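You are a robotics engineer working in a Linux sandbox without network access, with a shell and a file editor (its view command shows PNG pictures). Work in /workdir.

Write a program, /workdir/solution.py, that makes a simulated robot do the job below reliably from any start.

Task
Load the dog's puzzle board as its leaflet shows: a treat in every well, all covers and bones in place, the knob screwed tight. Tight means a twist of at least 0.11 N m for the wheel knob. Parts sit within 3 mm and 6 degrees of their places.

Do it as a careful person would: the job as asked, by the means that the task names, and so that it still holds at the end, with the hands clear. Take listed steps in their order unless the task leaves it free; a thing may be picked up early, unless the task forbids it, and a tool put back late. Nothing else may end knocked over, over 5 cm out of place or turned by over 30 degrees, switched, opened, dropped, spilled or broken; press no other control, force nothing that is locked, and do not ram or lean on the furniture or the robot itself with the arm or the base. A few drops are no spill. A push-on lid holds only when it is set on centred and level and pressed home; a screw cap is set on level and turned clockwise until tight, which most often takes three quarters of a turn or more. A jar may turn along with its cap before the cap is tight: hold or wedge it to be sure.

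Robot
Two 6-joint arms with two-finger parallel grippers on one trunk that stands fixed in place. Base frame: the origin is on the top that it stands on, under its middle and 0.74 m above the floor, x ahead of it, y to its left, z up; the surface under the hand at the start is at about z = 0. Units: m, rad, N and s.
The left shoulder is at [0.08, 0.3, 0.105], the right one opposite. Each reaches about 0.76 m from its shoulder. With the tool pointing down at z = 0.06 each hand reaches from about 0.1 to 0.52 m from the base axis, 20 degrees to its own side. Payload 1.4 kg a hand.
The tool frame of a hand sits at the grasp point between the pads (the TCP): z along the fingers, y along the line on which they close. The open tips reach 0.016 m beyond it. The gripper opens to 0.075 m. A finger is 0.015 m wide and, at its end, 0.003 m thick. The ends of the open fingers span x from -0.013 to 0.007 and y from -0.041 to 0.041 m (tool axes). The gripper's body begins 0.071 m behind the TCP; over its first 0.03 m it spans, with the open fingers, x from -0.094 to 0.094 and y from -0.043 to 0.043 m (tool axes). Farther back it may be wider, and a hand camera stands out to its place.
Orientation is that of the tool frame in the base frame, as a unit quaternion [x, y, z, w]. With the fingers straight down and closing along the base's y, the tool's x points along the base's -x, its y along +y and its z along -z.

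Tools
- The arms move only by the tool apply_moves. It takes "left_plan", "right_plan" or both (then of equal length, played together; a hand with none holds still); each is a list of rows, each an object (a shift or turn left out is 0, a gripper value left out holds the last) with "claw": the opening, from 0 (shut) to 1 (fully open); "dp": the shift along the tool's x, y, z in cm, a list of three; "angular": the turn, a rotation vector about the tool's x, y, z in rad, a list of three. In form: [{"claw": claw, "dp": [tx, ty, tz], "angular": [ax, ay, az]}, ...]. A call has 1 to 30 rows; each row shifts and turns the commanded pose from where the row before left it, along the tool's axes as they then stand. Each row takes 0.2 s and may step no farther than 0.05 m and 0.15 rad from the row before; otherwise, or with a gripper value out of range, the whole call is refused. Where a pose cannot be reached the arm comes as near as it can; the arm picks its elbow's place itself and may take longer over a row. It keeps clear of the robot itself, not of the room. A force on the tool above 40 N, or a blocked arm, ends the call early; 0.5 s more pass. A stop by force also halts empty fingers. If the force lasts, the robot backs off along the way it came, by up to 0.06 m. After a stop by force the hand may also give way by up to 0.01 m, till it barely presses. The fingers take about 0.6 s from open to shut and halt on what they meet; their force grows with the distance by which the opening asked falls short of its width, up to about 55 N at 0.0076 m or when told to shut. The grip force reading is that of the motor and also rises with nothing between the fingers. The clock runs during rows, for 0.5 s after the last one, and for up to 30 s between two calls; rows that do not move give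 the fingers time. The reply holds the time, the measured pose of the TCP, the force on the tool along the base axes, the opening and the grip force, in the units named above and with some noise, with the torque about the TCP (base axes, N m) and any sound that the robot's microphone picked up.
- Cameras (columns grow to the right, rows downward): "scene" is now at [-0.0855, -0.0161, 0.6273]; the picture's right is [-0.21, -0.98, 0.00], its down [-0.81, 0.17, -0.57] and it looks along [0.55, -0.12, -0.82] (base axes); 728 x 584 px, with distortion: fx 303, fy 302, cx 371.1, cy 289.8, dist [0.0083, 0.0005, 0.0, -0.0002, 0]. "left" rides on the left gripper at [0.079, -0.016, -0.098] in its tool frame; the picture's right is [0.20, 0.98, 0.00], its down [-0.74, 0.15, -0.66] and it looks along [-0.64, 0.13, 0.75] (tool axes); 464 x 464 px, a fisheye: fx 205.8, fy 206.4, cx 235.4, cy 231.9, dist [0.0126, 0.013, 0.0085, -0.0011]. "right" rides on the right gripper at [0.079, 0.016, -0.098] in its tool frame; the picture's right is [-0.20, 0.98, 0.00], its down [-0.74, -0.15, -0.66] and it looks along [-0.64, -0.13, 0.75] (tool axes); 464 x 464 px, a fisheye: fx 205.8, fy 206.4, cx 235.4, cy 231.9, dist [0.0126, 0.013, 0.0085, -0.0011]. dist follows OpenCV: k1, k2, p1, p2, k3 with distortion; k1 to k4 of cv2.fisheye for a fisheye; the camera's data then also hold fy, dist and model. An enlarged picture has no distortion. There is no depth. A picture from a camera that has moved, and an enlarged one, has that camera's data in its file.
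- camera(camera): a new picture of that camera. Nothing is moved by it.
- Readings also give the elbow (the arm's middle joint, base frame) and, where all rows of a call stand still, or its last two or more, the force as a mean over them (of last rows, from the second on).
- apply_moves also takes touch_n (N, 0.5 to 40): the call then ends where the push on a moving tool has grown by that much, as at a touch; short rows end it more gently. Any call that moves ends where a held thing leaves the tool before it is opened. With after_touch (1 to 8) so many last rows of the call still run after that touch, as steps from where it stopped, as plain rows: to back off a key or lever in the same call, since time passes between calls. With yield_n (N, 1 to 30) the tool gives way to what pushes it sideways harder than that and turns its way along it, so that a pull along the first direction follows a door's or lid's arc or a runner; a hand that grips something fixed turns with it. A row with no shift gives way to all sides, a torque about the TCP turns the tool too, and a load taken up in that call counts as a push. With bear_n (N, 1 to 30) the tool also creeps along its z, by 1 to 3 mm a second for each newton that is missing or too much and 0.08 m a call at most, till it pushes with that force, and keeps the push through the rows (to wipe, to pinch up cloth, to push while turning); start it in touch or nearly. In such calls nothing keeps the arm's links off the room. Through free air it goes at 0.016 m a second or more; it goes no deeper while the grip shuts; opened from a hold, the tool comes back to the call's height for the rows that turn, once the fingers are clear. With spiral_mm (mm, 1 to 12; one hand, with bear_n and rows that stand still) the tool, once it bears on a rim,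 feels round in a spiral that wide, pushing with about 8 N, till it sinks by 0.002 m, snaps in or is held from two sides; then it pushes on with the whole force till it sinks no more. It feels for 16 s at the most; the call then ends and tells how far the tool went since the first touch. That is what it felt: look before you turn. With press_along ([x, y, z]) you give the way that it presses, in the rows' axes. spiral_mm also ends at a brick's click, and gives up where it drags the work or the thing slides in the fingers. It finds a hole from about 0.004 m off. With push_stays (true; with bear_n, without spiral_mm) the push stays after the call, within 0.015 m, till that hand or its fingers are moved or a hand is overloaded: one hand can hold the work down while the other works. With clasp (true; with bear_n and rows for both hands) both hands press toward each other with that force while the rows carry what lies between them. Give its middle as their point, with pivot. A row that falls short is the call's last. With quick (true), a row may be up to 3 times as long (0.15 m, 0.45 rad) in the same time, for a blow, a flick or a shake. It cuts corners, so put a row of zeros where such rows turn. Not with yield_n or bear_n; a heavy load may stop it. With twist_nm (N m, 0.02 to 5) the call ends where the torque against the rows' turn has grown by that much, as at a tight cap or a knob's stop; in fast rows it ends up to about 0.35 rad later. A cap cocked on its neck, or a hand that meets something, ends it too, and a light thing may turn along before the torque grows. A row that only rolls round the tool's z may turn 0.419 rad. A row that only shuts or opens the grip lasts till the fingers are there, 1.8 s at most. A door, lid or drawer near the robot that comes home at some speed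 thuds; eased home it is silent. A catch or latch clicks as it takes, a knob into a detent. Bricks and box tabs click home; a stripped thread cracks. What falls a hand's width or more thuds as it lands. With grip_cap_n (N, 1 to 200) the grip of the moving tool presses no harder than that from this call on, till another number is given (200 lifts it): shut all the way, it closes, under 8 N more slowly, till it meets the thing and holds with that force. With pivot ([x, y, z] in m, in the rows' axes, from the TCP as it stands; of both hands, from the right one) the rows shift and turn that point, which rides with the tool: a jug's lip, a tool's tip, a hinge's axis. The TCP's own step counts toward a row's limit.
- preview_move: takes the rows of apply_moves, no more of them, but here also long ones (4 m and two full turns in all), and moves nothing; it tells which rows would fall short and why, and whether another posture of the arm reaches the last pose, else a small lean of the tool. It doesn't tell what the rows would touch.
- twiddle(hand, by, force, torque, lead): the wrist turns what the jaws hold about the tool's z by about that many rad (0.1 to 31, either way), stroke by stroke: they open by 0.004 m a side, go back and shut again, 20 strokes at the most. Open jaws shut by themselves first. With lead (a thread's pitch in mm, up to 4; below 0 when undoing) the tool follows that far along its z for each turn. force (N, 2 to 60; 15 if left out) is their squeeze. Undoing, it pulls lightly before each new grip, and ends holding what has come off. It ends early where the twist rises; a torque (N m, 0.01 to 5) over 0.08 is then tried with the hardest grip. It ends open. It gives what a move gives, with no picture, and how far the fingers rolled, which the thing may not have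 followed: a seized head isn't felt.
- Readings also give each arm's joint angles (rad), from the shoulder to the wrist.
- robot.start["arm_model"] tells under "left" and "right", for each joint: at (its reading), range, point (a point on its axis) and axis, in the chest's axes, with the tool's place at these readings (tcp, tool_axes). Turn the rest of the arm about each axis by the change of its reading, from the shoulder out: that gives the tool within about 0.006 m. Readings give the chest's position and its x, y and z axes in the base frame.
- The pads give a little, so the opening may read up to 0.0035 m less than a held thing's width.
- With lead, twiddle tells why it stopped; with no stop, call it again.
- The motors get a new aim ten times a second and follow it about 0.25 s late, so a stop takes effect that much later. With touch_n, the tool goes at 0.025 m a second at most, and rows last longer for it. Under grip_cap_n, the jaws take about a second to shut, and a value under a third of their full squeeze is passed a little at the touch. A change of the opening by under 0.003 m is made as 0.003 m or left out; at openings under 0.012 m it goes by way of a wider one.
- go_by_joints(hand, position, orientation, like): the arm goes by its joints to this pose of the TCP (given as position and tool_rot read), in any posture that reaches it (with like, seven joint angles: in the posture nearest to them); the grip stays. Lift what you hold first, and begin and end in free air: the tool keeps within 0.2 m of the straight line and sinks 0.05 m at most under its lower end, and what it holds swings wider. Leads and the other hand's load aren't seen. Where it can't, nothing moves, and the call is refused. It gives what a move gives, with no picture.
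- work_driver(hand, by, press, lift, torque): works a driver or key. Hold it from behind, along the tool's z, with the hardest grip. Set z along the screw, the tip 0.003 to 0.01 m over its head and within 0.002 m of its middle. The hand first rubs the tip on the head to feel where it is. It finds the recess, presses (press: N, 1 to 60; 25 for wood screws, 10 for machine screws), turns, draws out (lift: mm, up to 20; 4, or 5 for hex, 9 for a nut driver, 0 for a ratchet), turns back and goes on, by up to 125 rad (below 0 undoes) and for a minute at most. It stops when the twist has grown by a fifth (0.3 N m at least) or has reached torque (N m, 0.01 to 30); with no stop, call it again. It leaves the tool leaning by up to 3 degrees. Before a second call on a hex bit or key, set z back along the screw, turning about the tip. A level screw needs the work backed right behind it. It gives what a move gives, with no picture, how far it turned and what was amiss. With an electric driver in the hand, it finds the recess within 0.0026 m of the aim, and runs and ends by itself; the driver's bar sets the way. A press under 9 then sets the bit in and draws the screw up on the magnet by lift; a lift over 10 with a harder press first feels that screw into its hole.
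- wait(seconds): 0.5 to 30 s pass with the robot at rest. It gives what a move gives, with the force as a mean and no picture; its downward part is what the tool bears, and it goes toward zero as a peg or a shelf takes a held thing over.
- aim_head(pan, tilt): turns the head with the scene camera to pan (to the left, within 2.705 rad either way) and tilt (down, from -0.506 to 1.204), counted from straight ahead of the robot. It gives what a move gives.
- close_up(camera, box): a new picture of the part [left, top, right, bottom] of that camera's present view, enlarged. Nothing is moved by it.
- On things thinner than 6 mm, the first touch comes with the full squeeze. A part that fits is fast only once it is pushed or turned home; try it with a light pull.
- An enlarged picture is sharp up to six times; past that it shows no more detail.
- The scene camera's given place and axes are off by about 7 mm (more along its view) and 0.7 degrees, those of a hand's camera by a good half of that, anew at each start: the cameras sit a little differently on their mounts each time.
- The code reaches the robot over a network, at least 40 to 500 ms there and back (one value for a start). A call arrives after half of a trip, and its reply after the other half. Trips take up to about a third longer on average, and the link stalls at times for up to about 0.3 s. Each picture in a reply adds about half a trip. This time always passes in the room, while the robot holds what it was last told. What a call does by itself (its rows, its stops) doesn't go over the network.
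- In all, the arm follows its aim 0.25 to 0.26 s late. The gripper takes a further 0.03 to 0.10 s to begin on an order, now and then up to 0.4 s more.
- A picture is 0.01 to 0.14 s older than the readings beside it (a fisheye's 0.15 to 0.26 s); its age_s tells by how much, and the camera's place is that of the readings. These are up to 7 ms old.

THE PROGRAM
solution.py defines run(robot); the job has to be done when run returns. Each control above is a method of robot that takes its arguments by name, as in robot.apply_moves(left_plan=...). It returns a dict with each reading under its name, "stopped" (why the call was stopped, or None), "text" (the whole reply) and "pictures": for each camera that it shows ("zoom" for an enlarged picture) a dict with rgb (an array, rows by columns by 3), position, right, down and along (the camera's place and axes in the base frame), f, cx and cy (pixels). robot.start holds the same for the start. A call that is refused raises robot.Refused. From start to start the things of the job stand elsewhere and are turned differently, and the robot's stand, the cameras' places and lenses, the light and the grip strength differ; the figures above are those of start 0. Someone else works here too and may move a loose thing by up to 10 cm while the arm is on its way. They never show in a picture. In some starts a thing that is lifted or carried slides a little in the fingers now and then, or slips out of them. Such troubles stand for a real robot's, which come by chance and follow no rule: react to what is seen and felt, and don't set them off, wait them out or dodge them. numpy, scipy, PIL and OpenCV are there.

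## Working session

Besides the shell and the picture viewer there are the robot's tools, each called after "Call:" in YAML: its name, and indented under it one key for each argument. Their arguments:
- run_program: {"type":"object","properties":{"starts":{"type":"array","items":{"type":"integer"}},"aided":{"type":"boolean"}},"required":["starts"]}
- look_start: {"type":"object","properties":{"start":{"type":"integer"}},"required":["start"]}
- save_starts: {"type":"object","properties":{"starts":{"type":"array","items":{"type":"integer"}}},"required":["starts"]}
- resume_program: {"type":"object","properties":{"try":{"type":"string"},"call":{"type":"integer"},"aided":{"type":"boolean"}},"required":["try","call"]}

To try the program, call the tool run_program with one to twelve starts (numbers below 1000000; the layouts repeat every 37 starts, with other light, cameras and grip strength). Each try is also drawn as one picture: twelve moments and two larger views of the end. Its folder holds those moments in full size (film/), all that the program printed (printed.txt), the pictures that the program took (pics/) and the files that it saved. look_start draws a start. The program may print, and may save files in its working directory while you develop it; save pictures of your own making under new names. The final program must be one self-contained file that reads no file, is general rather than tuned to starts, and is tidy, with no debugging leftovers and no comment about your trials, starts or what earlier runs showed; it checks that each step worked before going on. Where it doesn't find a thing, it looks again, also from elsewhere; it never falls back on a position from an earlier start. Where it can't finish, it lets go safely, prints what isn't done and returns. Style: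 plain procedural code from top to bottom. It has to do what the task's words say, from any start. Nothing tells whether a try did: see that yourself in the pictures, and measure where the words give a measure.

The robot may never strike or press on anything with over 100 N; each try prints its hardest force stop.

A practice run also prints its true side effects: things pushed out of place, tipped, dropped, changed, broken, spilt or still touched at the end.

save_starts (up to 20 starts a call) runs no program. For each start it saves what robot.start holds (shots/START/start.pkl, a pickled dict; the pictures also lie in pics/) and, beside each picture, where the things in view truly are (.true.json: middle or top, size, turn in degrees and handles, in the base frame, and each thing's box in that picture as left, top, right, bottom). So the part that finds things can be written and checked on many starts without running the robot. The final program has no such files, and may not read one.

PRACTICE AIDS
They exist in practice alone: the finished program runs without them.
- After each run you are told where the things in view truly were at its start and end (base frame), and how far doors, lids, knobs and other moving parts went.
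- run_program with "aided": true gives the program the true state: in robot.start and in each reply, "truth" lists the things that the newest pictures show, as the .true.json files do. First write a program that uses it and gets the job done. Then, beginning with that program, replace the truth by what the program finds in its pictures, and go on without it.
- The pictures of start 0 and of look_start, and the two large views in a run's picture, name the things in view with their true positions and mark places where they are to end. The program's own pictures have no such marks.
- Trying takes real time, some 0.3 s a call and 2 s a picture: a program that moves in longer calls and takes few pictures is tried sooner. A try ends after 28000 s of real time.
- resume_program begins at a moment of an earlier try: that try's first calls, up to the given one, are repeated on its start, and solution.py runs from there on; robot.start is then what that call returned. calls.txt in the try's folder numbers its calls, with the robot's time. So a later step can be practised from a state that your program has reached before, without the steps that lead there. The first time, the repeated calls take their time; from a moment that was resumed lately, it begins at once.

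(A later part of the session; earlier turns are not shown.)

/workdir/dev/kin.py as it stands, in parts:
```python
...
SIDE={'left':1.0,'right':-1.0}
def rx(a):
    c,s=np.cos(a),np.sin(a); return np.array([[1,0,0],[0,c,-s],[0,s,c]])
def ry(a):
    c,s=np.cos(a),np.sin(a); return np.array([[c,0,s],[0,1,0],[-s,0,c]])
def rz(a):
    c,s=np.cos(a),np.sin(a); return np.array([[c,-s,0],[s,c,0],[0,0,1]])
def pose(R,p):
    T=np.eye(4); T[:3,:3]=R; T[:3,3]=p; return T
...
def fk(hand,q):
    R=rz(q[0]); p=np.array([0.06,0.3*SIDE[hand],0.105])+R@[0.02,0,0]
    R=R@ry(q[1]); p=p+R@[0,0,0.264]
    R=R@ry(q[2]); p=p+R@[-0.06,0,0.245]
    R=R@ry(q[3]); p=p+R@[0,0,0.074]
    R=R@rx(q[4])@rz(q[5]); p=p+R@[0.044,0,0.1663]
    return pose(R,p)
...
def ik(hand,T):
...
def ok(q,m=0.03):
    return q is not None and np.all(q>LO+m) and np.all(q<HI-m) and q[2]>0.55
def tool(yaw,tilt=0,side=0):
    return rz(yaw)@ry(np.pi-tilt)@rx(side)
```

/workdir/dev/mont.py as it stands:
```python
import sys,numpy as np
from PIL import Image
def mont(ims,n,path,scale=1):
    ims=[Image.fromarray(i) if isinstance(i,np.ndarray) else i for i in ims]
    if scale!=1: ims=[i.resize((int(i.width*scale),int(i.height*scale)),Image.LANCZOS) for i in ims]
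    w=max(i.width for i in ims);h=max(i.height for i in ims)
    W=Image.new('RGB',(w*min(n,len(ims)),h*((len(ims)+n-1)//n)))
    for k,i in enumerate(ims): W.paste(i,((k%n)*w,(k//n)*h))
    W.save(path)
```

View /tmp/a.png

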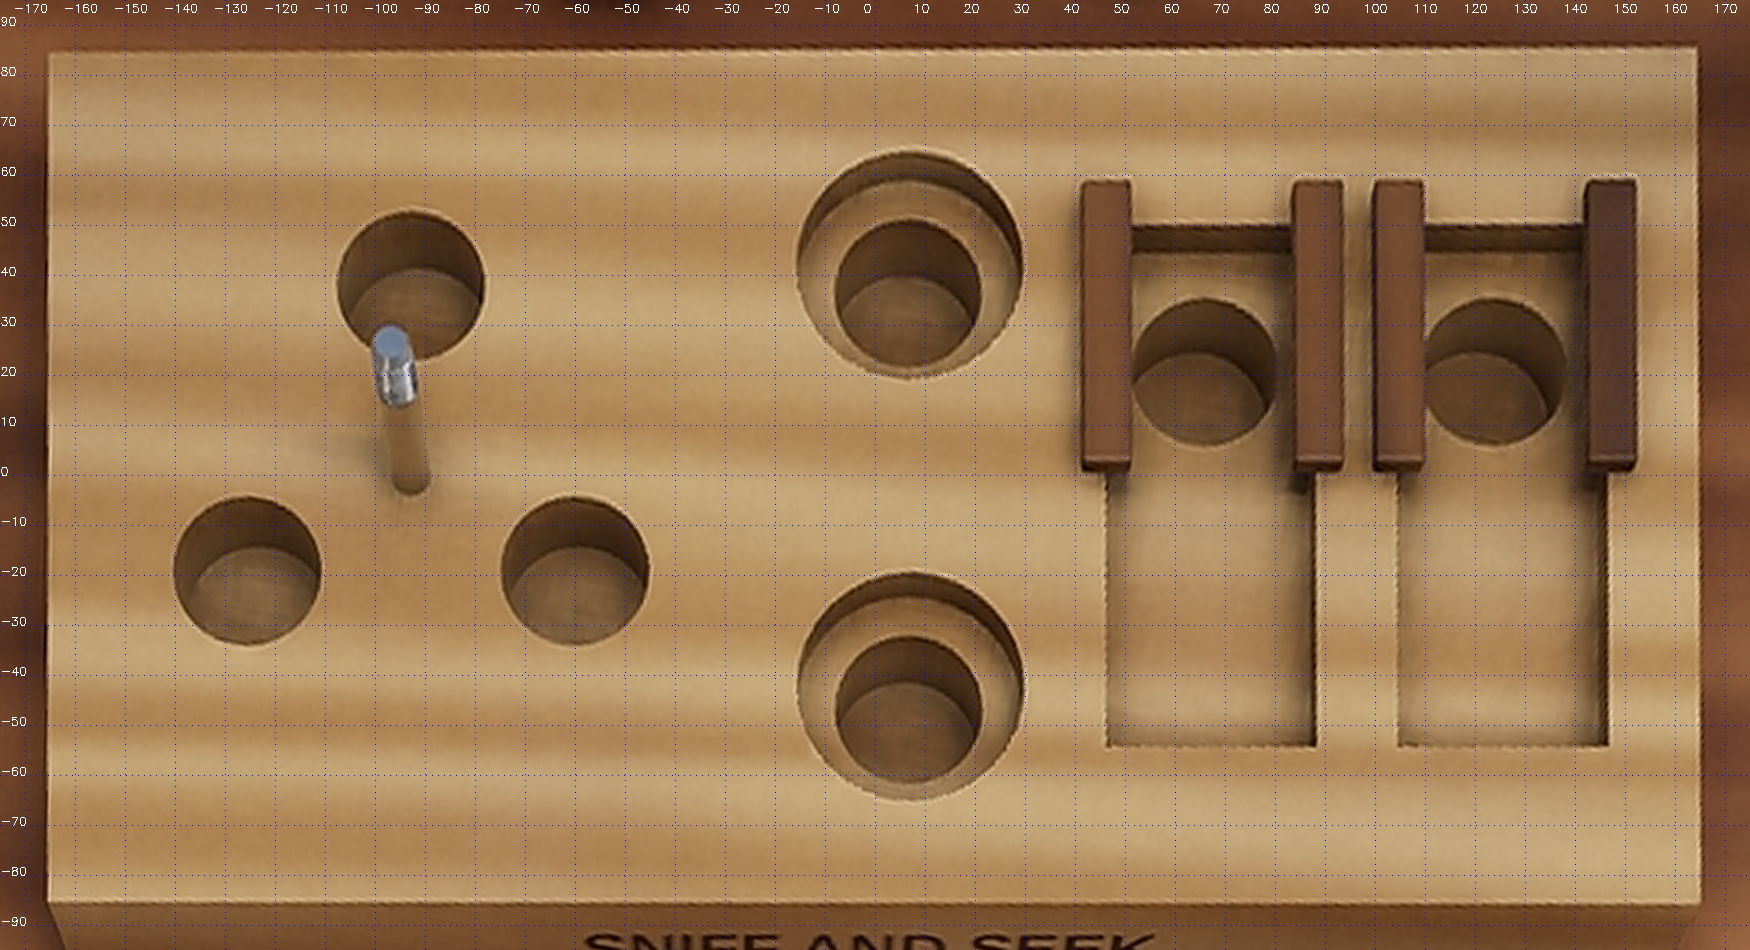

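```bash
cd /workdir; cat > dev/vis0.py <<'E'
import numpy as np, cv2
from kin import *
def cam_pose(pic):
    R=np.array([pic['right'],pic['down'],pic['along']]).T
    u,_,vt=np.linalg.svd(R); return pose(u@vt,pic['position'])
def inv(T):
    return pose(T[:3,:3].T,-T[:3,:3].T@T[:3,3])
def app(T,P): return P@T[:3,:3].T+T[:3,3]
def twist(v): return pose(Rot.from_rotvec(v[3:]).as_matrix(),v[:3])
def untwist(T): return np.r_[T[:3,3],Rot.from_matrix(T[:3,:3]).as_rotvec()]
def project(pic,P):
    x,y,z=P[...,0],P[...,1],P[...,2]
    if pic.get('model')=='fisheye':
        r=np.hypot(x,y)+1e-12; t=np.arctan2(r,z); k=pic['dist']; t2=t*t
        s=t*(1+t2*(k[0]+t2*(k[1]+t2*(k[2]+t2*k[3]))))/r
    else:
        s=1/np.maximum(z,1e-3)
        if 'dist' in pic:
            r2=(x*x+y*y)*s*s; s=s*(1+r2*(pic['dist'][0]+r2*pic['dist'][1]))
    return np.stack([pic['f']*x*s+pic['cx'],pic.get('fy',pic['f'])*y*s+pic['cy']],-1)
def sample(img,uv):
    sh=uv.shape[:-1]; m=uv.reshape(sh[0],-1,2).astype(np.float32)
    o=cv2.remap(img,m[...,0],m[...,1],cv2.INTER_LINEAR,borderMode=cv2.BORDER_REPLICATE)
    return o.reshape(sh+img.shape[2:])
def inside(pic,uv,m=3):
    h,w=pic['rgb'].shape[:2]
    g=(uv[:,0]>m)&(uv[:,0]<w-1-m)&(uv[:,1]>m)&(uv[:,1]<h-1-m)
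    if pic.get('model')=='fisheye': g&=np.hypot(uv[:,0]-pic['cx'],uv[:,1]-pic['cy'])<228-m
    return g
E
cat > dev/ba.py <<'E'
import pickle,sys
from vis0 import *
from mont import mont
names='postx wr wd seatx seaty seatr seatd inr px1 px2 pw py0 py1 pd wy ry0 ry1 rin rout rh bias cx cy'.split()
par0=dict(postx=-93,wr=14.7,wd=38,seatx=7,seaty=42,seatr=22.6,seatd=7,inr=14.7,px1=67,px2=125,pw=20.8,py0=-54,py1=50,pd=7,wy=26.5,ry0=0,ry1=56,rin=16,rout=26,rh=3,bias=0,cx=0,cy=0)
def model(p):
    P=[];N=[];K=[]
    def circ(x,y,z,r,n,k):
        a=np.arange(n)*2*np.pi/n; d=np.c_[np.cos(a),np.sin(a),0*a]; P.append(d*r+[x,y,z]);N.append(d);K.extend([k]*n)
    def line(a,b,nr,n,k):
        t=((np.arange(n)+.5)/n*.9+.05)[:,None]; P.append(np.array(a)*(1-t)+np.array(b)*t);N.append(np.tile(nr,(n,1)));K.extend([k]*n)
    for s in(-1,1):
        line([-165,85*s,0],[165,85*s,0],[0,-s,0],60,0); line([165*s,-85,0],[165*s,85,0],[-s,0,0],32,0)
    for a in np.radians([90,210,330]): circ(p['postx']+p['wd']*np.cos(a),p['wd']*np.sin(a),0,p['wr'],32,1)
    for s in(-1,1):
        circ(p['seatx'],s*p['seaty'],0,p['seatr'],48,2); circ(p['seatx'],s*p['seaty'],-p['seatd'],p['inr'],32,3)
    for x in(p['px1'],p['px2']):
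        w=p['pw']; circ(x,p['wy'],-p['pd'],p['inr'],32,4)
        line([x-w,p['py0'],0],[x+w,p['py0'],0],[0,-1,0],12,5); line([x-12,p['py1'],0],[x+12,p['py1'],0],[0,1,0],8,5)
        for s in(-1,1):
            line([x+s*w,p['py0'],0],[x+s*w,-4,0],[s,0,0],14,5)
            line([x+s*p['rin'],p['ry0'],p['rh']],[x+s*p['rin'],p['ry1'],p['rh']],[-s,0,0],12,6)
            line([x+s*p['rout'],p['ry0'],p['rh']],[x+s*p['rout'],p['ry1'],p['rh']],[s,0,0],12,6)
            line([x+s*(p['rin']+1),p['ry0'],p['rh']],[x+s*(p['rout']-1),p['ry0'],p['rh']],[0,-1,0],3,6)
            line([x+s*(p['rin']+1),p['ry1'],p['rh']],[x+s*(p['rout']-1),p['ry1'],p['rh']],[0,1,0],3,6)
    return np.vstack(P)/1000,np.vstack(N).astype(float),np.array(K)
def normals(pic,T,P,N):
    Tn=np.cross(N,[0,0,1.]); uv=project(pic,app(T,P)); t=project(pic,app(T,P+1e-4*Tn))-uv; t/=np.linalg.norm(t,axis=1)[:,None]+1e-12
    n=np.c_[t[:,1],-t[:,0]]; s=np.sign(((project(pic,app(T,P+1e-4*N))-uv)*n).sum(1)); return uv,n*s[:,None],t
def visible(T,P,N,K):
    C=inv(T)[:3,3]; d=C-P; v=np.ones(len(P),bool)
    v&=~((K==6)&((d*N).sum(1)>0))
    up=P+d*(-P[:,2]/d[:,2])[:,None]
    v&=~((K==3)&(np.hypot(up[:,0]-.007,abs(up[:,1])-.042)>.021))
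    up=P+d*((.003-P[:,2])/d[:,2])[:,None]
    v&=~((K==4)&(abs(abs(up[:,0]-.096)-.029)>.0145))
    return v&(app(T,P)[:,2]>.02)
def prep(pic):
    f=pic['rgb'].astype(np.float32); g=cv2.GaussianBlur(f[...,1]*.7+f[...,0]*.3,(0,0),.6)
    b=cv2.GaussianBlur(f,(0,0),1.2); bad=((b[...,0]-b[...,2])<.22*b[...,0]+3)|(b[...,0]<b[...,1])
    return g,cv2.dilate(bad.astype(np.uint8),np.ones((3,3))).astype(np.float32)
def find(pic,g,bad,T,P,N,K,rng):
    uv,n,t=normals(pic,T,P,N); v=visible(T,P,N,K)&inside(pic,uv)
    s=np.arange(-rng-1.5,rng+1.51,.5)
    Q=uv[:,None,None]+s[None,:,None,None]*n[:,None,None]+np.array([-1.2,0,1.2])[None,None,:,None]*t[:,None,None]
    pr=sample(g,Q).mean(2); bd=sample(bad,Q[:,:,1])
    gr=(pr[:,3:]-pr[:,:-3]); sc=(s[3:]+s[:-3])/2
    rel=gr/(pr[:,3:]+pr[:,:-3]+10)*np.exp(-.5*(sc/rng/1.2)**2)*(np.maximum(bd[:,3:],bd[:,:-3])<.5)
    k=rel[:,1:-1].argmax(1)+1; i=np.arange(len(P))
    a,b,c=gr[i,k-1],gr[i,k],gr[i,k+1]
    v&=(rel[i,k]>.025)&(b>=a*.97)&(b>=c*.97)
    off=sc[k]+.5*np.clip(.5*(a-c)/np.minimum(a-2*b+c,-1e-6),-1,1)
    return v,uv+off[:,None]*n,n
def jac(pic,T,P,n):
    uv=project(pic,app(T,P)); return uv,np.stack([((project(pic,app(T@twist(e*1e-5),P))-uv)*n).sum(1)/1e-5 for e in np.eye(6)],1)
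def fit(pic,T,P,N,K,ranges,coarse=False):
    g,bad=prep(pic)
    if coarse:
        gb=cv2.GaussianBlur(np.log(g+10),(0,0),2); G=np.dstack([cv2.Sobel(gb,cv2.CV_32F,1,0),cv2.Sobel(gb,cv2.CV_32F,0,1)])*(1-cv2.dilate(bad,np.ones((5,5))))[...,None]
        best=(-1,T)
        for a in np.arange(-7,7.1,.7):
            for b in np.arange(-7,7.1,.7):
                T2=twist(np.r_[0,0,0,np.radians([a,b]),0])@T
                uv,n,t=normals(pic,T2,P[::2],N[::2]); v=inside(pic,uv)
                sc=np.clip((sample(G,uv[:,None])[:,0]*n).sum(1),-.3,.3)[v].sum()
                if sc>best[0]: best=(sc,T2)
        T=best[1]
    for rng in ranges:
        v,E,n=find(pic,g,bad,T,P,N,K,rng)
        if v.sum()<20: return T,v,E,n,9
        for it in range(3):
            uv,J=jac(pic,T,P[v],n[v]); r=((E[v]-uv)*n[v]).sum(1); w=1/(1+(r/(rng/4 if rng>2 else .4))**2)
            H=J.T@(J*w[:,None])+np.diag([1e4]*3+[1e2]*3); T=T@twist(np.linalg.solve(H,J.T@(w*r)))
    return T,v,E,n,np.median(abs(r))
if __name__=='__main__':
    p=dict(par0); obs=[]
    for s in [0,1,8]:
        D=pickle.load(open(f'runs/004_start{s}/data.pkl','rb')); b=D['truth'][0]; assert b['name']=='puzzle board'
        B=pose(rz(np.radians(b['yaw'])),b['centre'][:2]+[.032])
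        for d in D['data']:
            P,N,K=model(p); T0=inv(cam_pose(d['pic']))@B
            T,v,E,n,m=fit(d['pic'],T0,P,N,K,[10,8,6,4,3,2,2],True)
            Tz,vz,_,_,mz=fit(d['zoom'],T,P,N,K,[3,2,2])
            obs.append(dict(s=s,d=d,T=T,B=B,good=m<.3 and v.sum()>150))
            print(s,d['hand'],v.sum(),round(m,2),vz.sum(),round(mz,2),(untwist(inv(T0@inv(B)@B)@T)*0+untwist(T@inv(T0))).round(3),file=open('/tmp/ba.log','a'))
    print(sum(o['good'] for o in obs),len(obs))
    for rep in range(5):
        P,N,K=model(p); dP=[]
        for k in names:
            q=dict(p);q[k]+=1; dP.append(model(q)[0]-P)
        S=np.eye(len(names))*1e-3; bb=np.zeros(len(names)); res=[]
        for o in obs:
            if not o['good']: continue
            Js=[];Jp=[];rs=[]
            for pic in (o['d']['pic'],o['d']['zoom']):
                g,bad=prep(pic); v,E,n=find(pic,g,bad,o['T'],P,N,K,2.5 if pic is o['d']['zoom'] else 2)
                uv,J=jac(pic,o['T'],P[v],n[v]); 
                A=np.stack([((project(pic,app(o['T'],(P+.01*e)[v]))-uv)*n[v]).sum(1)*100 for e in dP],1); A[:,-3]=1; A[:,-2:]=n[v]*(pic is o['d']['zoom'])
                rs.append(((E[v]-uv)*n[v]).sum(1)-A[:,-3:]@[p['bias'],p['cx'],p['cy']]); Js.append(J);Jp.append(A)
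            J=np.vstack(Js);A=np.vstack(Jp);r=np.concatenate(rs); w=1/(1+(r/.3)**2); res.append([np.median(abs(x)) if len(x) else np.nan for x in rs])
            H=np.linalg.inv(J.T@(J*w[:,None])); W=A.T@(J*w[:,None])
            S+=A.T@(A*w[:,None])-W@H@W.T; bb+=A.T@(w*r)-W@H@J.T@(w*r); o['up']=(H,W,J.T@(w*r))
        dp=np.linalg.solve(S,bb)
        for k,x in zip(names,dp): p[k]+=x
        for o in obs:
            if o['good']: H,W,g=o['up']; o['T']=o['T']@twist(H@(g-W.T@dp))
        print(np.nanmedian(res,0))
    print({k:round(float(x),2) for k,x in p.items()})
    pickle.dump([{**{k:o[k] for k in('s','T','B','good')},'hand':o['d']['hand'],'r':o['d']['r'],'cmd':o['d']['cmd'],'C':cam_pose(o['d']['pic'])} for o in obs],open('/tmp/obs.pkl','wb'))
E
rm -f /tmp/ba.log; time python3 dev/ba.py; awk 'NR%6==0' /tmp/ba.log
```

```text
159 168
[0.15145939 0.50197259]
[0.09396934 0.10639727]
[0.09120714 0.08950442]
[0.08990925 0.0884181 ]
[0.09078142 0.08784311]
{'postx': -91.98, 'wr': 14.9, 'wd': 38.0, 'seatx': 8.02, 'seaty': 41.99, 'seatr': 22.73, 'seatd': 7.02, 'inr': 14.9, 'px1': 67.98, 'px2': 125.97, 'pw': 21.07, 'py0': -54.13, 'py1': 50.01, 'pd': 7.06, 'wy': 25.98, 'ry0': -0.28, 'ry1': 56.04, 'rin': 15.74, 'rout': 26.22, 'rh': 3.42, 'bias': -0.21, 'cx': 0.52, 'cy': 0.51}
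0 right 446 0.16 396 0.15 [-0.014 -0.    -0.008  0.029  0.035 -0.027]
0 right 264 0.1 149 0.16 [-0.015  0.005 -0.007  0.027  0.011 -0.033]
0 right 459 0.14 395 0.2 [-0.008  0.006 -0.003  0.018 -0.008 -0.054]
0 right 389 0.1 348 0.2 [-0.005  0.002 -0.    -0.012 -0.009 -0.057]
0 left 316 0.14 298 0.24 [-0.002 -0.002 -0.008  0.023 -0.011 -0.036]
0 left 322 0.18 139 0.16 [-0.007 -0.004 -0.005 -0.016 -0.007 -0.04 ]
0 left 352 0.25 267 0.17 [-0.008 -0.    -0.002 -0.031 -0.003 -0.034]
0 left 365 0.15 316 0.14 [-0.007  0.002 -0.001 -0.043  0.021 -0.027]
0 left 323 0.24 256 0.2 [-0.005  0.001 -0.    -0.032  0.029 -0.015]
1 right 407 0.17 365 0.14 [ 0.008  0.004  0.004 -0.01  -0.054  0.043]
1 right 408 0.18 416 0.14 [ 0.007  0.002  0.004 -0.021 -0.046  0.045]
1 right 289 0.1 222 0.08 [ 0.003  0.002  0.002 -0.021 -0.019  0.062]
1 right 384 0.12 313 0.16 [ 0.     0.009  0.002  0.022 -0.017  0.06 ]
1 right 260 0.19 221 0.26 [ 0.002  0.01   0.007  0.022 -0.035  0.051]
1 left 301 0.13 158 0.2 [-0.008 -0.001 -0.001  0.008  0.02  -0.056]
1 left 272 0.12 130 0.13 [-0.008 -0.003 -0.001  0.003  0.018 -0.054]
1 left 334 0.1 263 0.11 [-0.01  -0.002  0.002 -0.025  0.024 -0.046]
1 left 301 0.17 265 0.23 [-0.01  -0.001  0.003 -0.024  0.032 -0.036]
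8 right 144 0.5 106 0.43 [ 0.013 -0.017 -0.009 -0.029  0.046 -0.018]
8 right 380 0.28 318 0.2 [ 0.008 -0.016 -0.011 -0.017 -0.001  0.105]
8 right 241 0.14 145 0.16 [-0.001 -0.007 -0.015  0.036 -0.001  0.097]
8 right 360 0.15 265 0.12 [ 0.006  0.012 -0.001  0.071 -0.063  0.042]
8 right 373 0.13 299 0.18 [ 0.018  0.008  0.002  0.038 -0.096  0.018]
8 left 197 0.2 89 0.26 [-0.001 -0.006 -0.01  -0.032 -0.043 -0.017]
8 left 347 0.17 209 0.19 [-0.007 -0.003 -0.004 -0.05  -0.032  0.005]
8 left 319 0.22 342 0.14 [-0.009  0.005  0.002 -0.063 -0.008  0.023]
8 left 334 0.15 338 0.1 [-0.001  0.013  0.005 -0.04   0.024  0.055]
8 left 306 0.18 174 0.21 [ 0.007  0.018 -0.004  0.019  0.038  0.049]
real	0m27.650s
user	0m26.700s
sys	0m1.124s
```

```bash
cd /workdir; cat > dev/kfit.py <<'E'
import pickle
from vis0 import *
from scipy.optimize import least_squares
np.set_printoptions(linewidth=200,suppress=True,precision=2)
obs=pickle.load(open('/tmp/obs.pkl','rb'))
def readT(o): return pose(Rot.from_quat(o['r'][o['hand']+'_tool_rot']).as_matrix(),o['r'][o['hand']+'_position'])
def frames(hand,q):
    R=rz(q[0]); p0=np.array([0.06,0.3*SIDE[hand],0.105]); p=p0+R@[0.02,0,0]; L=[(p0,R[:,2]),(p,R[:,1])]
    R=R@ry(q[1]); p=p+R@[0,0,0.264]; L.append((p,R[:,1]))
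    R=R@ry(q[2]); p=p+R@[-0.06,0,0.245]; L.append((p,R[:,1]))
    R=R@ry(q[3]); p=p+R@[0,0,0.074]; L.append((p,R[:,0]))
    R=R@rx(q[4])@rz(q[5]); L.append((p,R[:,2])); return L,pose(R,p+R@[0.044,0,0.1663])
def torque(hand,q):
    L,T=frames(hand,q)
    ms=[(1,1.2,(L[1][0]+L[2][0])/2),(2,1.0,(L[2][0]+L[3][0])/2),(3,.45,(L[3][0]+L[4][0])/2),(4,.4,L[4][0]),(5,.7,app(T,np.array([-.03,0,-.09])))]
    return np.array([sum(np.cross(c-p,[0,0,-9.8*m])@a for k,m,c in ms if k>=j) for j,(p,a) in enumerate(L)])
for s in [0,1,8]:
  for hand in['right','left']:
    O=[o for o in obs if o['s']==s and o['hand']==hand and o['good']]
    M=np.mean([inv(readT(o))@o['C'] for o in O],0); u,_,vt=np.linalg.svd(M[:3,:3]); M[:3,:3]=u@vt
    Q=[ik(hand,o['C']@inv(M)) for o in O]; TQ=[torque(hand,q) for q in Q]
    prev=[Q[0]]+Q[:-1]; SG=[np.sign(q-p) for q,p in zip(Q,prev)]
    for mode in ['off','off+flex','off+flex+gain','off+flex+back']:
        def res(x,prior=True):
            r=[]
            for o,q,tq,sg in zip(O,Q,TQ,SG):
                qq=q+x[:6]+('flex' in mode)*x[18:24]*tq+('gain' in mode)*x[24:30]*(q-np.mean(Q,0))+('back' in mode)*x[24:30]*sg
                C=fk(hand,qq)@twist(x[6:12])@M
                Bm=C@o['T']; B=o['B']@twist(x[12:18]); e=untwist(inv(B)@Bm)
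                tcp=app(inv(Bm),fk(hand,qq)[:3,3])-app(inv(B),fk(hand,qq)[:3,3])
                r+=list(tcp*1000)+list(np.degrees(e[3:]))
            r=np.array(r)
            if not prior: return r.reshape(-1,6)
            return np.r_[r/np.tile([1,1,1,.3,.3,.3],len(O)),x[:6]/.05,x[6:9]/.005,x[9:12]/.01,x[12:15]/.001,x[15:17]/.0002,x[17]/.005,x[18:24]/.02,x[24:]/.02]
        x=least_squares(res,np.zeros(30),loss='soft_l1').x; r=res(x,False)
        print(s,hand,mode,'rms',np.median(abs(r),0)*1.48,'off',np.degrees(x[:6]),'mount',x[6:9]*1000,np.degrees(x[9:12]),'B',x[12:15]*1000,'fl',np.degrees(x[19:23]),np.degrees(x[24:]) if len(mode)>9 else '')
E
python3 dev/kfit.py
```

```text
0 right off rms [0.66 0.53 0.78 0.09 0.14 0.14] off [-0.12  0.05  0.39 -2.54 -0.67  2.05] mount [-2.52  4.49  0.48] [-0.63 -0.01  0.04] B [-2.32  9.51  0.61] fl [0. 0. 0. 0.] 
0 right off+flex rms [0.7  0.51 0.86 0.12 0.13 0.14] off [-0.08 -0.82 -0.25 -2.33 -0.66  2.06] mount [-2.51  4.44  2.16] [-0.64  0.04  0.03] B [-1.84  8.41  0.52] fl [0.07 0.14 0.59 0.81] 
0 right off+flex+gain rms [0.59 0.53 0.85 0.14 0.14 0.12] off [-0.05 -0.73  0.09 -2.42 -0.66  2.03] mount [-2.66  4.54  2.34] [-0.66 -0.03  0.03] B [-1.12  6.94  0.39] fl [0.01 0.17 0.45 0.16] [ 0.28  0.29 -0.35 -0.33 -0.47 -0.03]
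0 right off+flex+back rms [0.71 0.42 0.81 0.13 0.12 0.12] off [-0.09 -0.77 -0.18 -2.38 -0.67  2.12] mount [-2.51  4.43  2.03] [-0.63  0.04  0.04] B [-1.77  8.48  0.43] fl [0.06 0.14 0.62 0.79] [-0.   -0.   -0.02  0.02  0.   -0.08]
0 left off rms [0.47 0.4  1.29 0.12 0.28 0.16] off [ 0.15  0.76  0.6   0.72 -0.89  1.39] mount [-1.25  1.6  -4.38] [-0.4   0.19  0.03] B [-0.66 -2.15  0.11] fl [0. 0. 0. 0.] 
0 left off+flex rms [0.48 0.5  1.13 0.09 0.23 0.15] off [ 0.17  0.83  1.23  0.85 -0.9   1.45] mount [-1.19  1.5  -3.2 ] [-0.37  0.21  0.03] B [-0.74 -2.15 -0.2 ] fl [-0.01 -0.16  0.74  0.29] 
0 left off+flex+gain rms [0.49 0.45 1.16 0.08 0.2  0.16] off [ 0.19  0.75  1.01  1.12 -0.92  1.44] mount [-1.14  1.43 -2.35] [-0.35  0.2   0.03] B [-0.6  -1.72 -0.11] fl [ 0.01 -0.19  1.08  0.02] [-0.    0.08  0.32  0.36 -0.41 -0.01]
0 left off+flex+back rms [0.47 0.49 1.15 0.11 0.23 0.14] off [ 0.17  0.9   1.11  0.89 -0.91  1.38] mount [-1.17  1.51 -3.09] [-0.37  0.22  0.03] B [-0.69 -2.   -0.17] fl [-0.01 -0.15  0.82  0.26] [-0.01  0.03  0.04  0.02 -0.01  0.07]
1 right off rms [0.74 0.63 0.69 0.14 0.2  0.11] off [ 0.01  0.64  0.15  0.24  0.83 -3.45] mount [ 7.04  4.7  -3.72] [ 0.27 -0.1  -0.12] B [ 2.58 -0.77  0.7 ] fl [0. 0. 0. 0.] 
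1 right off+flex rms [0.54 0.61 0.94 0.13 0.14 0.12] off [-0.03  0.02 -0.7   0.48  0.85 -3.43] mount [ 6.95  4.61 -2.  ] [ 0.26 -0.08 -0.13] B [ 3.46 -1.24  0.39] fl [0.05 0.16 0.87 0.55] 
1 right off+flex+gain rms [0.4  0.57 0.98 0.13 0.16 0.11] off [ 0.01  0.59 -1.11  0.33  0.85 -3.43] mount [ 6.75  4.67 -2.48] [ 0.26 -0.1  -0.13] B [ 2.88 -0.91  0.18] fl [-0.01  0.25  0.92  0.26] [-0.24  0.28 -0.14  0.24 -0.23  0.04]
1 right off+flex+back rms [0.54 0.58 0.94 0.12 0.13 0.09] off [-0.03  0.07 -0.64  0.46  0.86 -3.32] mount [ 6.92  4.64 -2.02] [ 0.26 -0.1  -0.13] B [ 3.36 -1.14  0.3 ] fl [0.05 0.15 0.92 0.34] [-0.02 -0.01 -0.02  0.01 -0.06 -0.12]
1 left off rms [0.74 0.79 0.82 0.14 0.22 0.15] off [-0.08  0.62  0.26  0.29 -1.27  2.65] mount [ 1.08  1.76 -6.28] [ 0.03 -0.16  0.06] B [-2.18 -1.87  0.15] fl [0. 0. 0. 0.] 
1 left off+flex rms [0.6  0.52 0.8  0.12 0.16 0.15] off [-0.05  0.62 -0.    0.44 -1.29  2.69] mount [ 1.11  1.65 -5.08] [ 0.05 -0.16  0.06] B [-2.32 -1.71 -0.22] fl [-0.    0.02  0.82  0.2 ] 
1 left off+flex+gain rms [0.6  0.52 0.76 0.1  0.19 0.15] off [-0.07  0.5  -0.13  0.75 -1.29  2.68] mount [ 1.18  1.57 -4.25] [ 0.06 -0.17  0.06] B [-1.55 -1.24 -0.09] fl [ 0.04 -0.06  1.16  0.1 ] [-0.12 -0.08  0.36  0.24 -0.24  0.01]
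1 left off+flex+back rms [0.47 0.48 0.81 0.11 0.19 0.16] off [-0.09  0.66  0.12  0.56 -1.29  2.62] mount [ 1.13  1.75 -4.87] [ 0.05 -0.17  0.06] B [-1.92 -1.57 -0.1 ] fl [ 0.01 -0.05  0.79  0.04] [-0.05 -0.01  0.05 -0.02 -0.04  0.03]
8 right off rms [0.47 0.33 0.71 0.12 0.19 0.08] off [ 1.96  0.21  0.25 -3.12  2.99 -3.56] mount [-4.64 -5.35 -3.44] [ 0.21 -0.1  -0.05] B [-0.15  7.48  0.4 ] fl [0. 0. 0. 0.] 
8 right off+flex rms [0.43 0.38 0.68 0.11 0.13 0.08] off [ 2.16 -0.72 -0.8  -2.95  3.01 -3.51] mount [-4.72 -5.35 -2.12] [ 0.2  -0.02 -0.05] B [-0.14  5.69  0.38] fl [0.07 0.24 0.22 0.71] 
8 right off+flex+gain rms [0.34 0.46 0.67 0.13 0.12 0.08] off [ 2.25 -0.69 -0.46 -3.07  3.01 -3.58] mount [-4.81 -5.27 -2.19] [ 0.2  -0.06 -0.05] B [-0.13  4.75  0.2 ] fl [0.05 0.23 0.16 0.24] [ 0.12 -0.03 -0.32 -0.22 -0.39 -0.01]
8 right off+flex+back rms [0.44 0.39 0.57 0.09 0.12 0.09] off [ 2.21 -0.83 -0.83 -2.9   3.01 -3.38] mount [-4.88 -5.35 -1.79] [ 0.19 -0.06 -0.05] B [-0.13  5.27  0.35] fl [0.08 0.25 0.21 0.39] [ 0.02 -0.02 -0.03 -0.   -0.08 -0.12]
8 left off rms [0.63 0.53 1.07 0.15 0.2  0.14] off [ 1.37  0.91  0.06  2.5   0.42 -1.33] mount [ 0.48 -0.83  1.54] [ 0.17  0.08 -0.04] B [-0.67 -2.85  0.31] fl [0. 0. 0. 0.] 
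8 left off+flex rms [0.44 0.24 0.96 0.14 0.12 0.14] off [ 1.34  0.9  -0.17  2.73  0.4  -1.27] mount [ 0.54 -0.98  3.33] [ 0.2   0.1  -0.04] B [-0.71 -3.23 -0.2 ] fl [-0.   -0.    1.15  0.48] 
8 left off+flex+gain rms [0.48 0.31 0.99 0.13 0.15 0.15] off [ 1.44  0.73 -0.17  2.82  0.39 -1.3 ] mount [ 0.5  -0.99  3.42] [ 0.21  0.12 -0.04] B [-0.56 -2.11 -0.1 ] fl [ 0.04 -0.05  1.19  0.59] [-0.23 -0.27  0.11 -0.08 -0.    0.03]
8 left off+flex+back rms [0.16 0.26 0.73 0.11 0.16 0.08] off [ 1.35  0.78 -0.11  2.61  0.39 -1.39] mount [ 0.57 -0.89  2.47] [ 0.18  0.08 -0.04] B [-0.68 -2.96 -0.08] fl [0.02 0.   1.05 0.39] [-0.07 -0.05  0.02 -0.01 -0.02  0.08]
```

```bash
cd /workdir; cat > dev/exp3.py <<'E'
import pickle
def run(robot):
    truth=robot.start['truth']; data=[]; fing=[]
    def go(hand,T):
        r=robot.go_by_joints(hand=hand,position=T[:3,3].tolist(),orientation=Rot.from_matrix(T[:3,:3]).as_quat().tolist()); return robot.wait(seconds=0.5)
    def strip(r): return {k:v for k,v in r.items() if k not in('pictures','text')}
    for hand in ['right','left']:
        for c in [1,0.6,0.3,0.0,1]:
            robot.apply_moves(**{hand+'_plan':[{'claw':c}]}); r=robot.wait(seconds=0.5)
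            fing.append(dict(hand=hand,r=strip(r),pic=robot.camera(camera=hand)['pictures'][hand],zoom=robot.close_up(camera=hand,box=[150,140,320,310])['pictures']['zoom']))
    go('right',pose(tool(1.57),[0.3,-0.1,0.12])); robot.camera(camera='scene')
    def sz(P,w):
        p=robot.camera(camera='scene')['pictures']['scene']; c=np.array([p['right'],p['down'],p['along']])@(np.array(P)-p['position']); u=p['f']*c[0]/c[2]+p['cx']; v=p['f']*c[1]/c[2]+p['cy']
        return robot.close_up(camera='scene',box=[int(u-w),int(v-w*.8),int(u+w),int(v+w*.8)])['pictures']['zoom']
    side=[sz([0.3,-0.1,0.2],130)]
    robot.apply_moves(right_plan=[{'claw':0.3}]); side.append(sz([0.3,-0.1,0.14],50))
    go('right',pose(tool(0),[0.33,-0.1,0.12])); side.append(sz([0.3,-0.1,0.2],130)); side.append(sz([0.33,-0.1,0.14],50))
    robot.apply_moves(right_plan=[{'claw':1}])
    seen=set()
    for t in truth:
        if t['name'] in seen or t['name'] in('puzzle board','treat tray'): continue
        c=np.array(t['centre']); hand='left' if t['name']=='dog treat' else 'right'
        if t['name']!='dog treat' and (c[1]>-0.1 or c[0]>0.5): continue
        seen.add(t['name'])
        if hand=='left': go('right',pose(tool(0),[0.39,-0.3,0.12]))
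        base=np.arctan2(c[1]-0.3*SIDE[hand],c[0]-0.06)
        for roll,back,h in [(0,0.0,0.075),(0,-0.06,0.11),(1.2,0,0.09),(-1.2,0,0.09)]:
            R=tool(base+roll); T=pose(R,np.r_[c[:2],h]+R[:,0]*(back+0.02))
            if not ok(ik(hand,T)): continue
            r=go(hand,T); p=robot.camera(camera=hand)['pictures'][hand]
            x=np.array([p['right'],p['down'],p['along']])@(c-p['position']); th=np.arctan2(np.hypot(x[0],x[1]),x[2]); uv=p['f']*th*x[:2]/np.hypot(x[0],x[1])+[p['cx'],p['cy']]
            w=p['f']*(max(t['size'])*.62+.012)/np.linalg.norm(x)
            z=robot.close_up(camera=hand,box=[int(np.clip(a,0,463)) for a in (uv[0]-w,uv[1]-w,uv[0]+w,uv[1]+w)])['pictures']['zoom']
            data.append(dict(hand=hand,t=t,r=strip(r),pic=p,zoom=z))
    pickle.dump(dict(data=data,fing=fing,side=side,truth=truth),open('data.pkl','wb'))
E
cat dev/kin.py dev/exp3.py > solution.py
```

```text
(no output)
```

Call:
run_program:
  starts: [0]
  aided: true

```text
start 0: the program ran to its end; ended at 111 s after 145 calls; force stops 0; side effects: none; picture: runs/005_start0/film.png
truly, at the start (base frame, m): puzzle board middle [0.36, -0.04, 0.033], turned -90.0 degrees; dog treat middle [0.381, 0.206, 0.01], turned -89.0 degrees; dog treat middle [0.428, 0.235, 0.01], turned -66.0 degrees; dog treat middle [0.427, 0.29, 0.01], turned -43.0 degrees; dog treat middle [0.379, 0.316, 0.01], turned -20.0 degrees; dog treat middle [0.332, 0.288, 0.01], turned 3.0 degrees; dog treat middle [0.333, 0.233, 0.01], turned 26.0 degrees; dog treat middle [0.38, 0.261, 0.01], turned 49.0 degrees; puzzle wheel middle [0.487, -0.388, 0.011], turned -97.0 degrees; hiding cup middle [0.445, -0.269, 0.021], turned 136.0 degrees; hiding cup middle [0.508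, 0.014, 0.021], turned -22.0 degrees; puzzle slider middle [0.34, -0.298, 0.014], turned 112.0 degrees; locking bone middle [0.224, -0.284, 0.011], turned -40.0 degrees; puzzle slider middle [0.516, -0.09, 0.014], turned -35.0 degrees; locking bone middle [0.332, -0.423, 0.011], turned 83.0 degrees; wheel knob middle [0.127, -0.138, 0.011], turned -36.0 degrees
truly, at the end (base frame, m): puzzle board middle [0.36, -0.04, 0.033], turned -90.0 degrees; dog treat middle [0.381, 0.206, 0.01], turned -89.0 degrees; dog treat middle [0.428, 0.235, 0.01], turned -66.0 degrees; dog treat middle [0.427, 0.29, 0.01], turned -43.0 degrees; dog treat middle [0.379, 0.316, 0.01], turned -20.0 degrees; dog treat middle [0.332, 0.288, 0.01], turned 3.0 degrees; dog treat middle [0.333, 0.233, 0.01], turned 26.0 degrees; dog treat middle [0.38, 0.261, 0.01], turned 49.0 degrees; puzzle wheel middle [0.487, -0.388, 0.011], turned -97.0 degrees; hiding cup middle [0.508, 0.014, 0.021], turned -22.0 degrees; locking bone middle [0.224, -0.284, 0.011], turned -40.0 degrees; puzzle slider middle [0.516, -0.09, 0.014], turned -35.0 degrees; wheel knob middle [0.127, -0.138, 0.011], turned -36.0 degrees; treat tray middle [0.38, 0.261, 0.005], turned -89.0 degrees; puzzle leaflet middle [0.669, -0.049, 0.133], turned -88.0 degrees
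```

```bash
cd /workdir; python3 -c "
import pickle,sys;sys.path.insert(0,'dev');from mont import *
D=pickle.load(open('runs/005_start0/data.pkl','rb'))
mont([s['rgb'] for s in D['side']],2,'/tmp/a.png')
mont([d['zoom']['rgb'] for d in D['data']],5,'/tmp/b.png',.8)
mont([d['zoom']['rgb'] for d in D['fing'][:4]+D['fing'][5:9]],4,'/tmp/c.png')
print([d['r'][d['hand']+'_grip_width'] for d in D['fing']])"
```

```text
[0.075, 0.0451, 0.023, 0.0, 0.075, 0.075, 0.0451, 0.023, 0.0, 0.0747]
```

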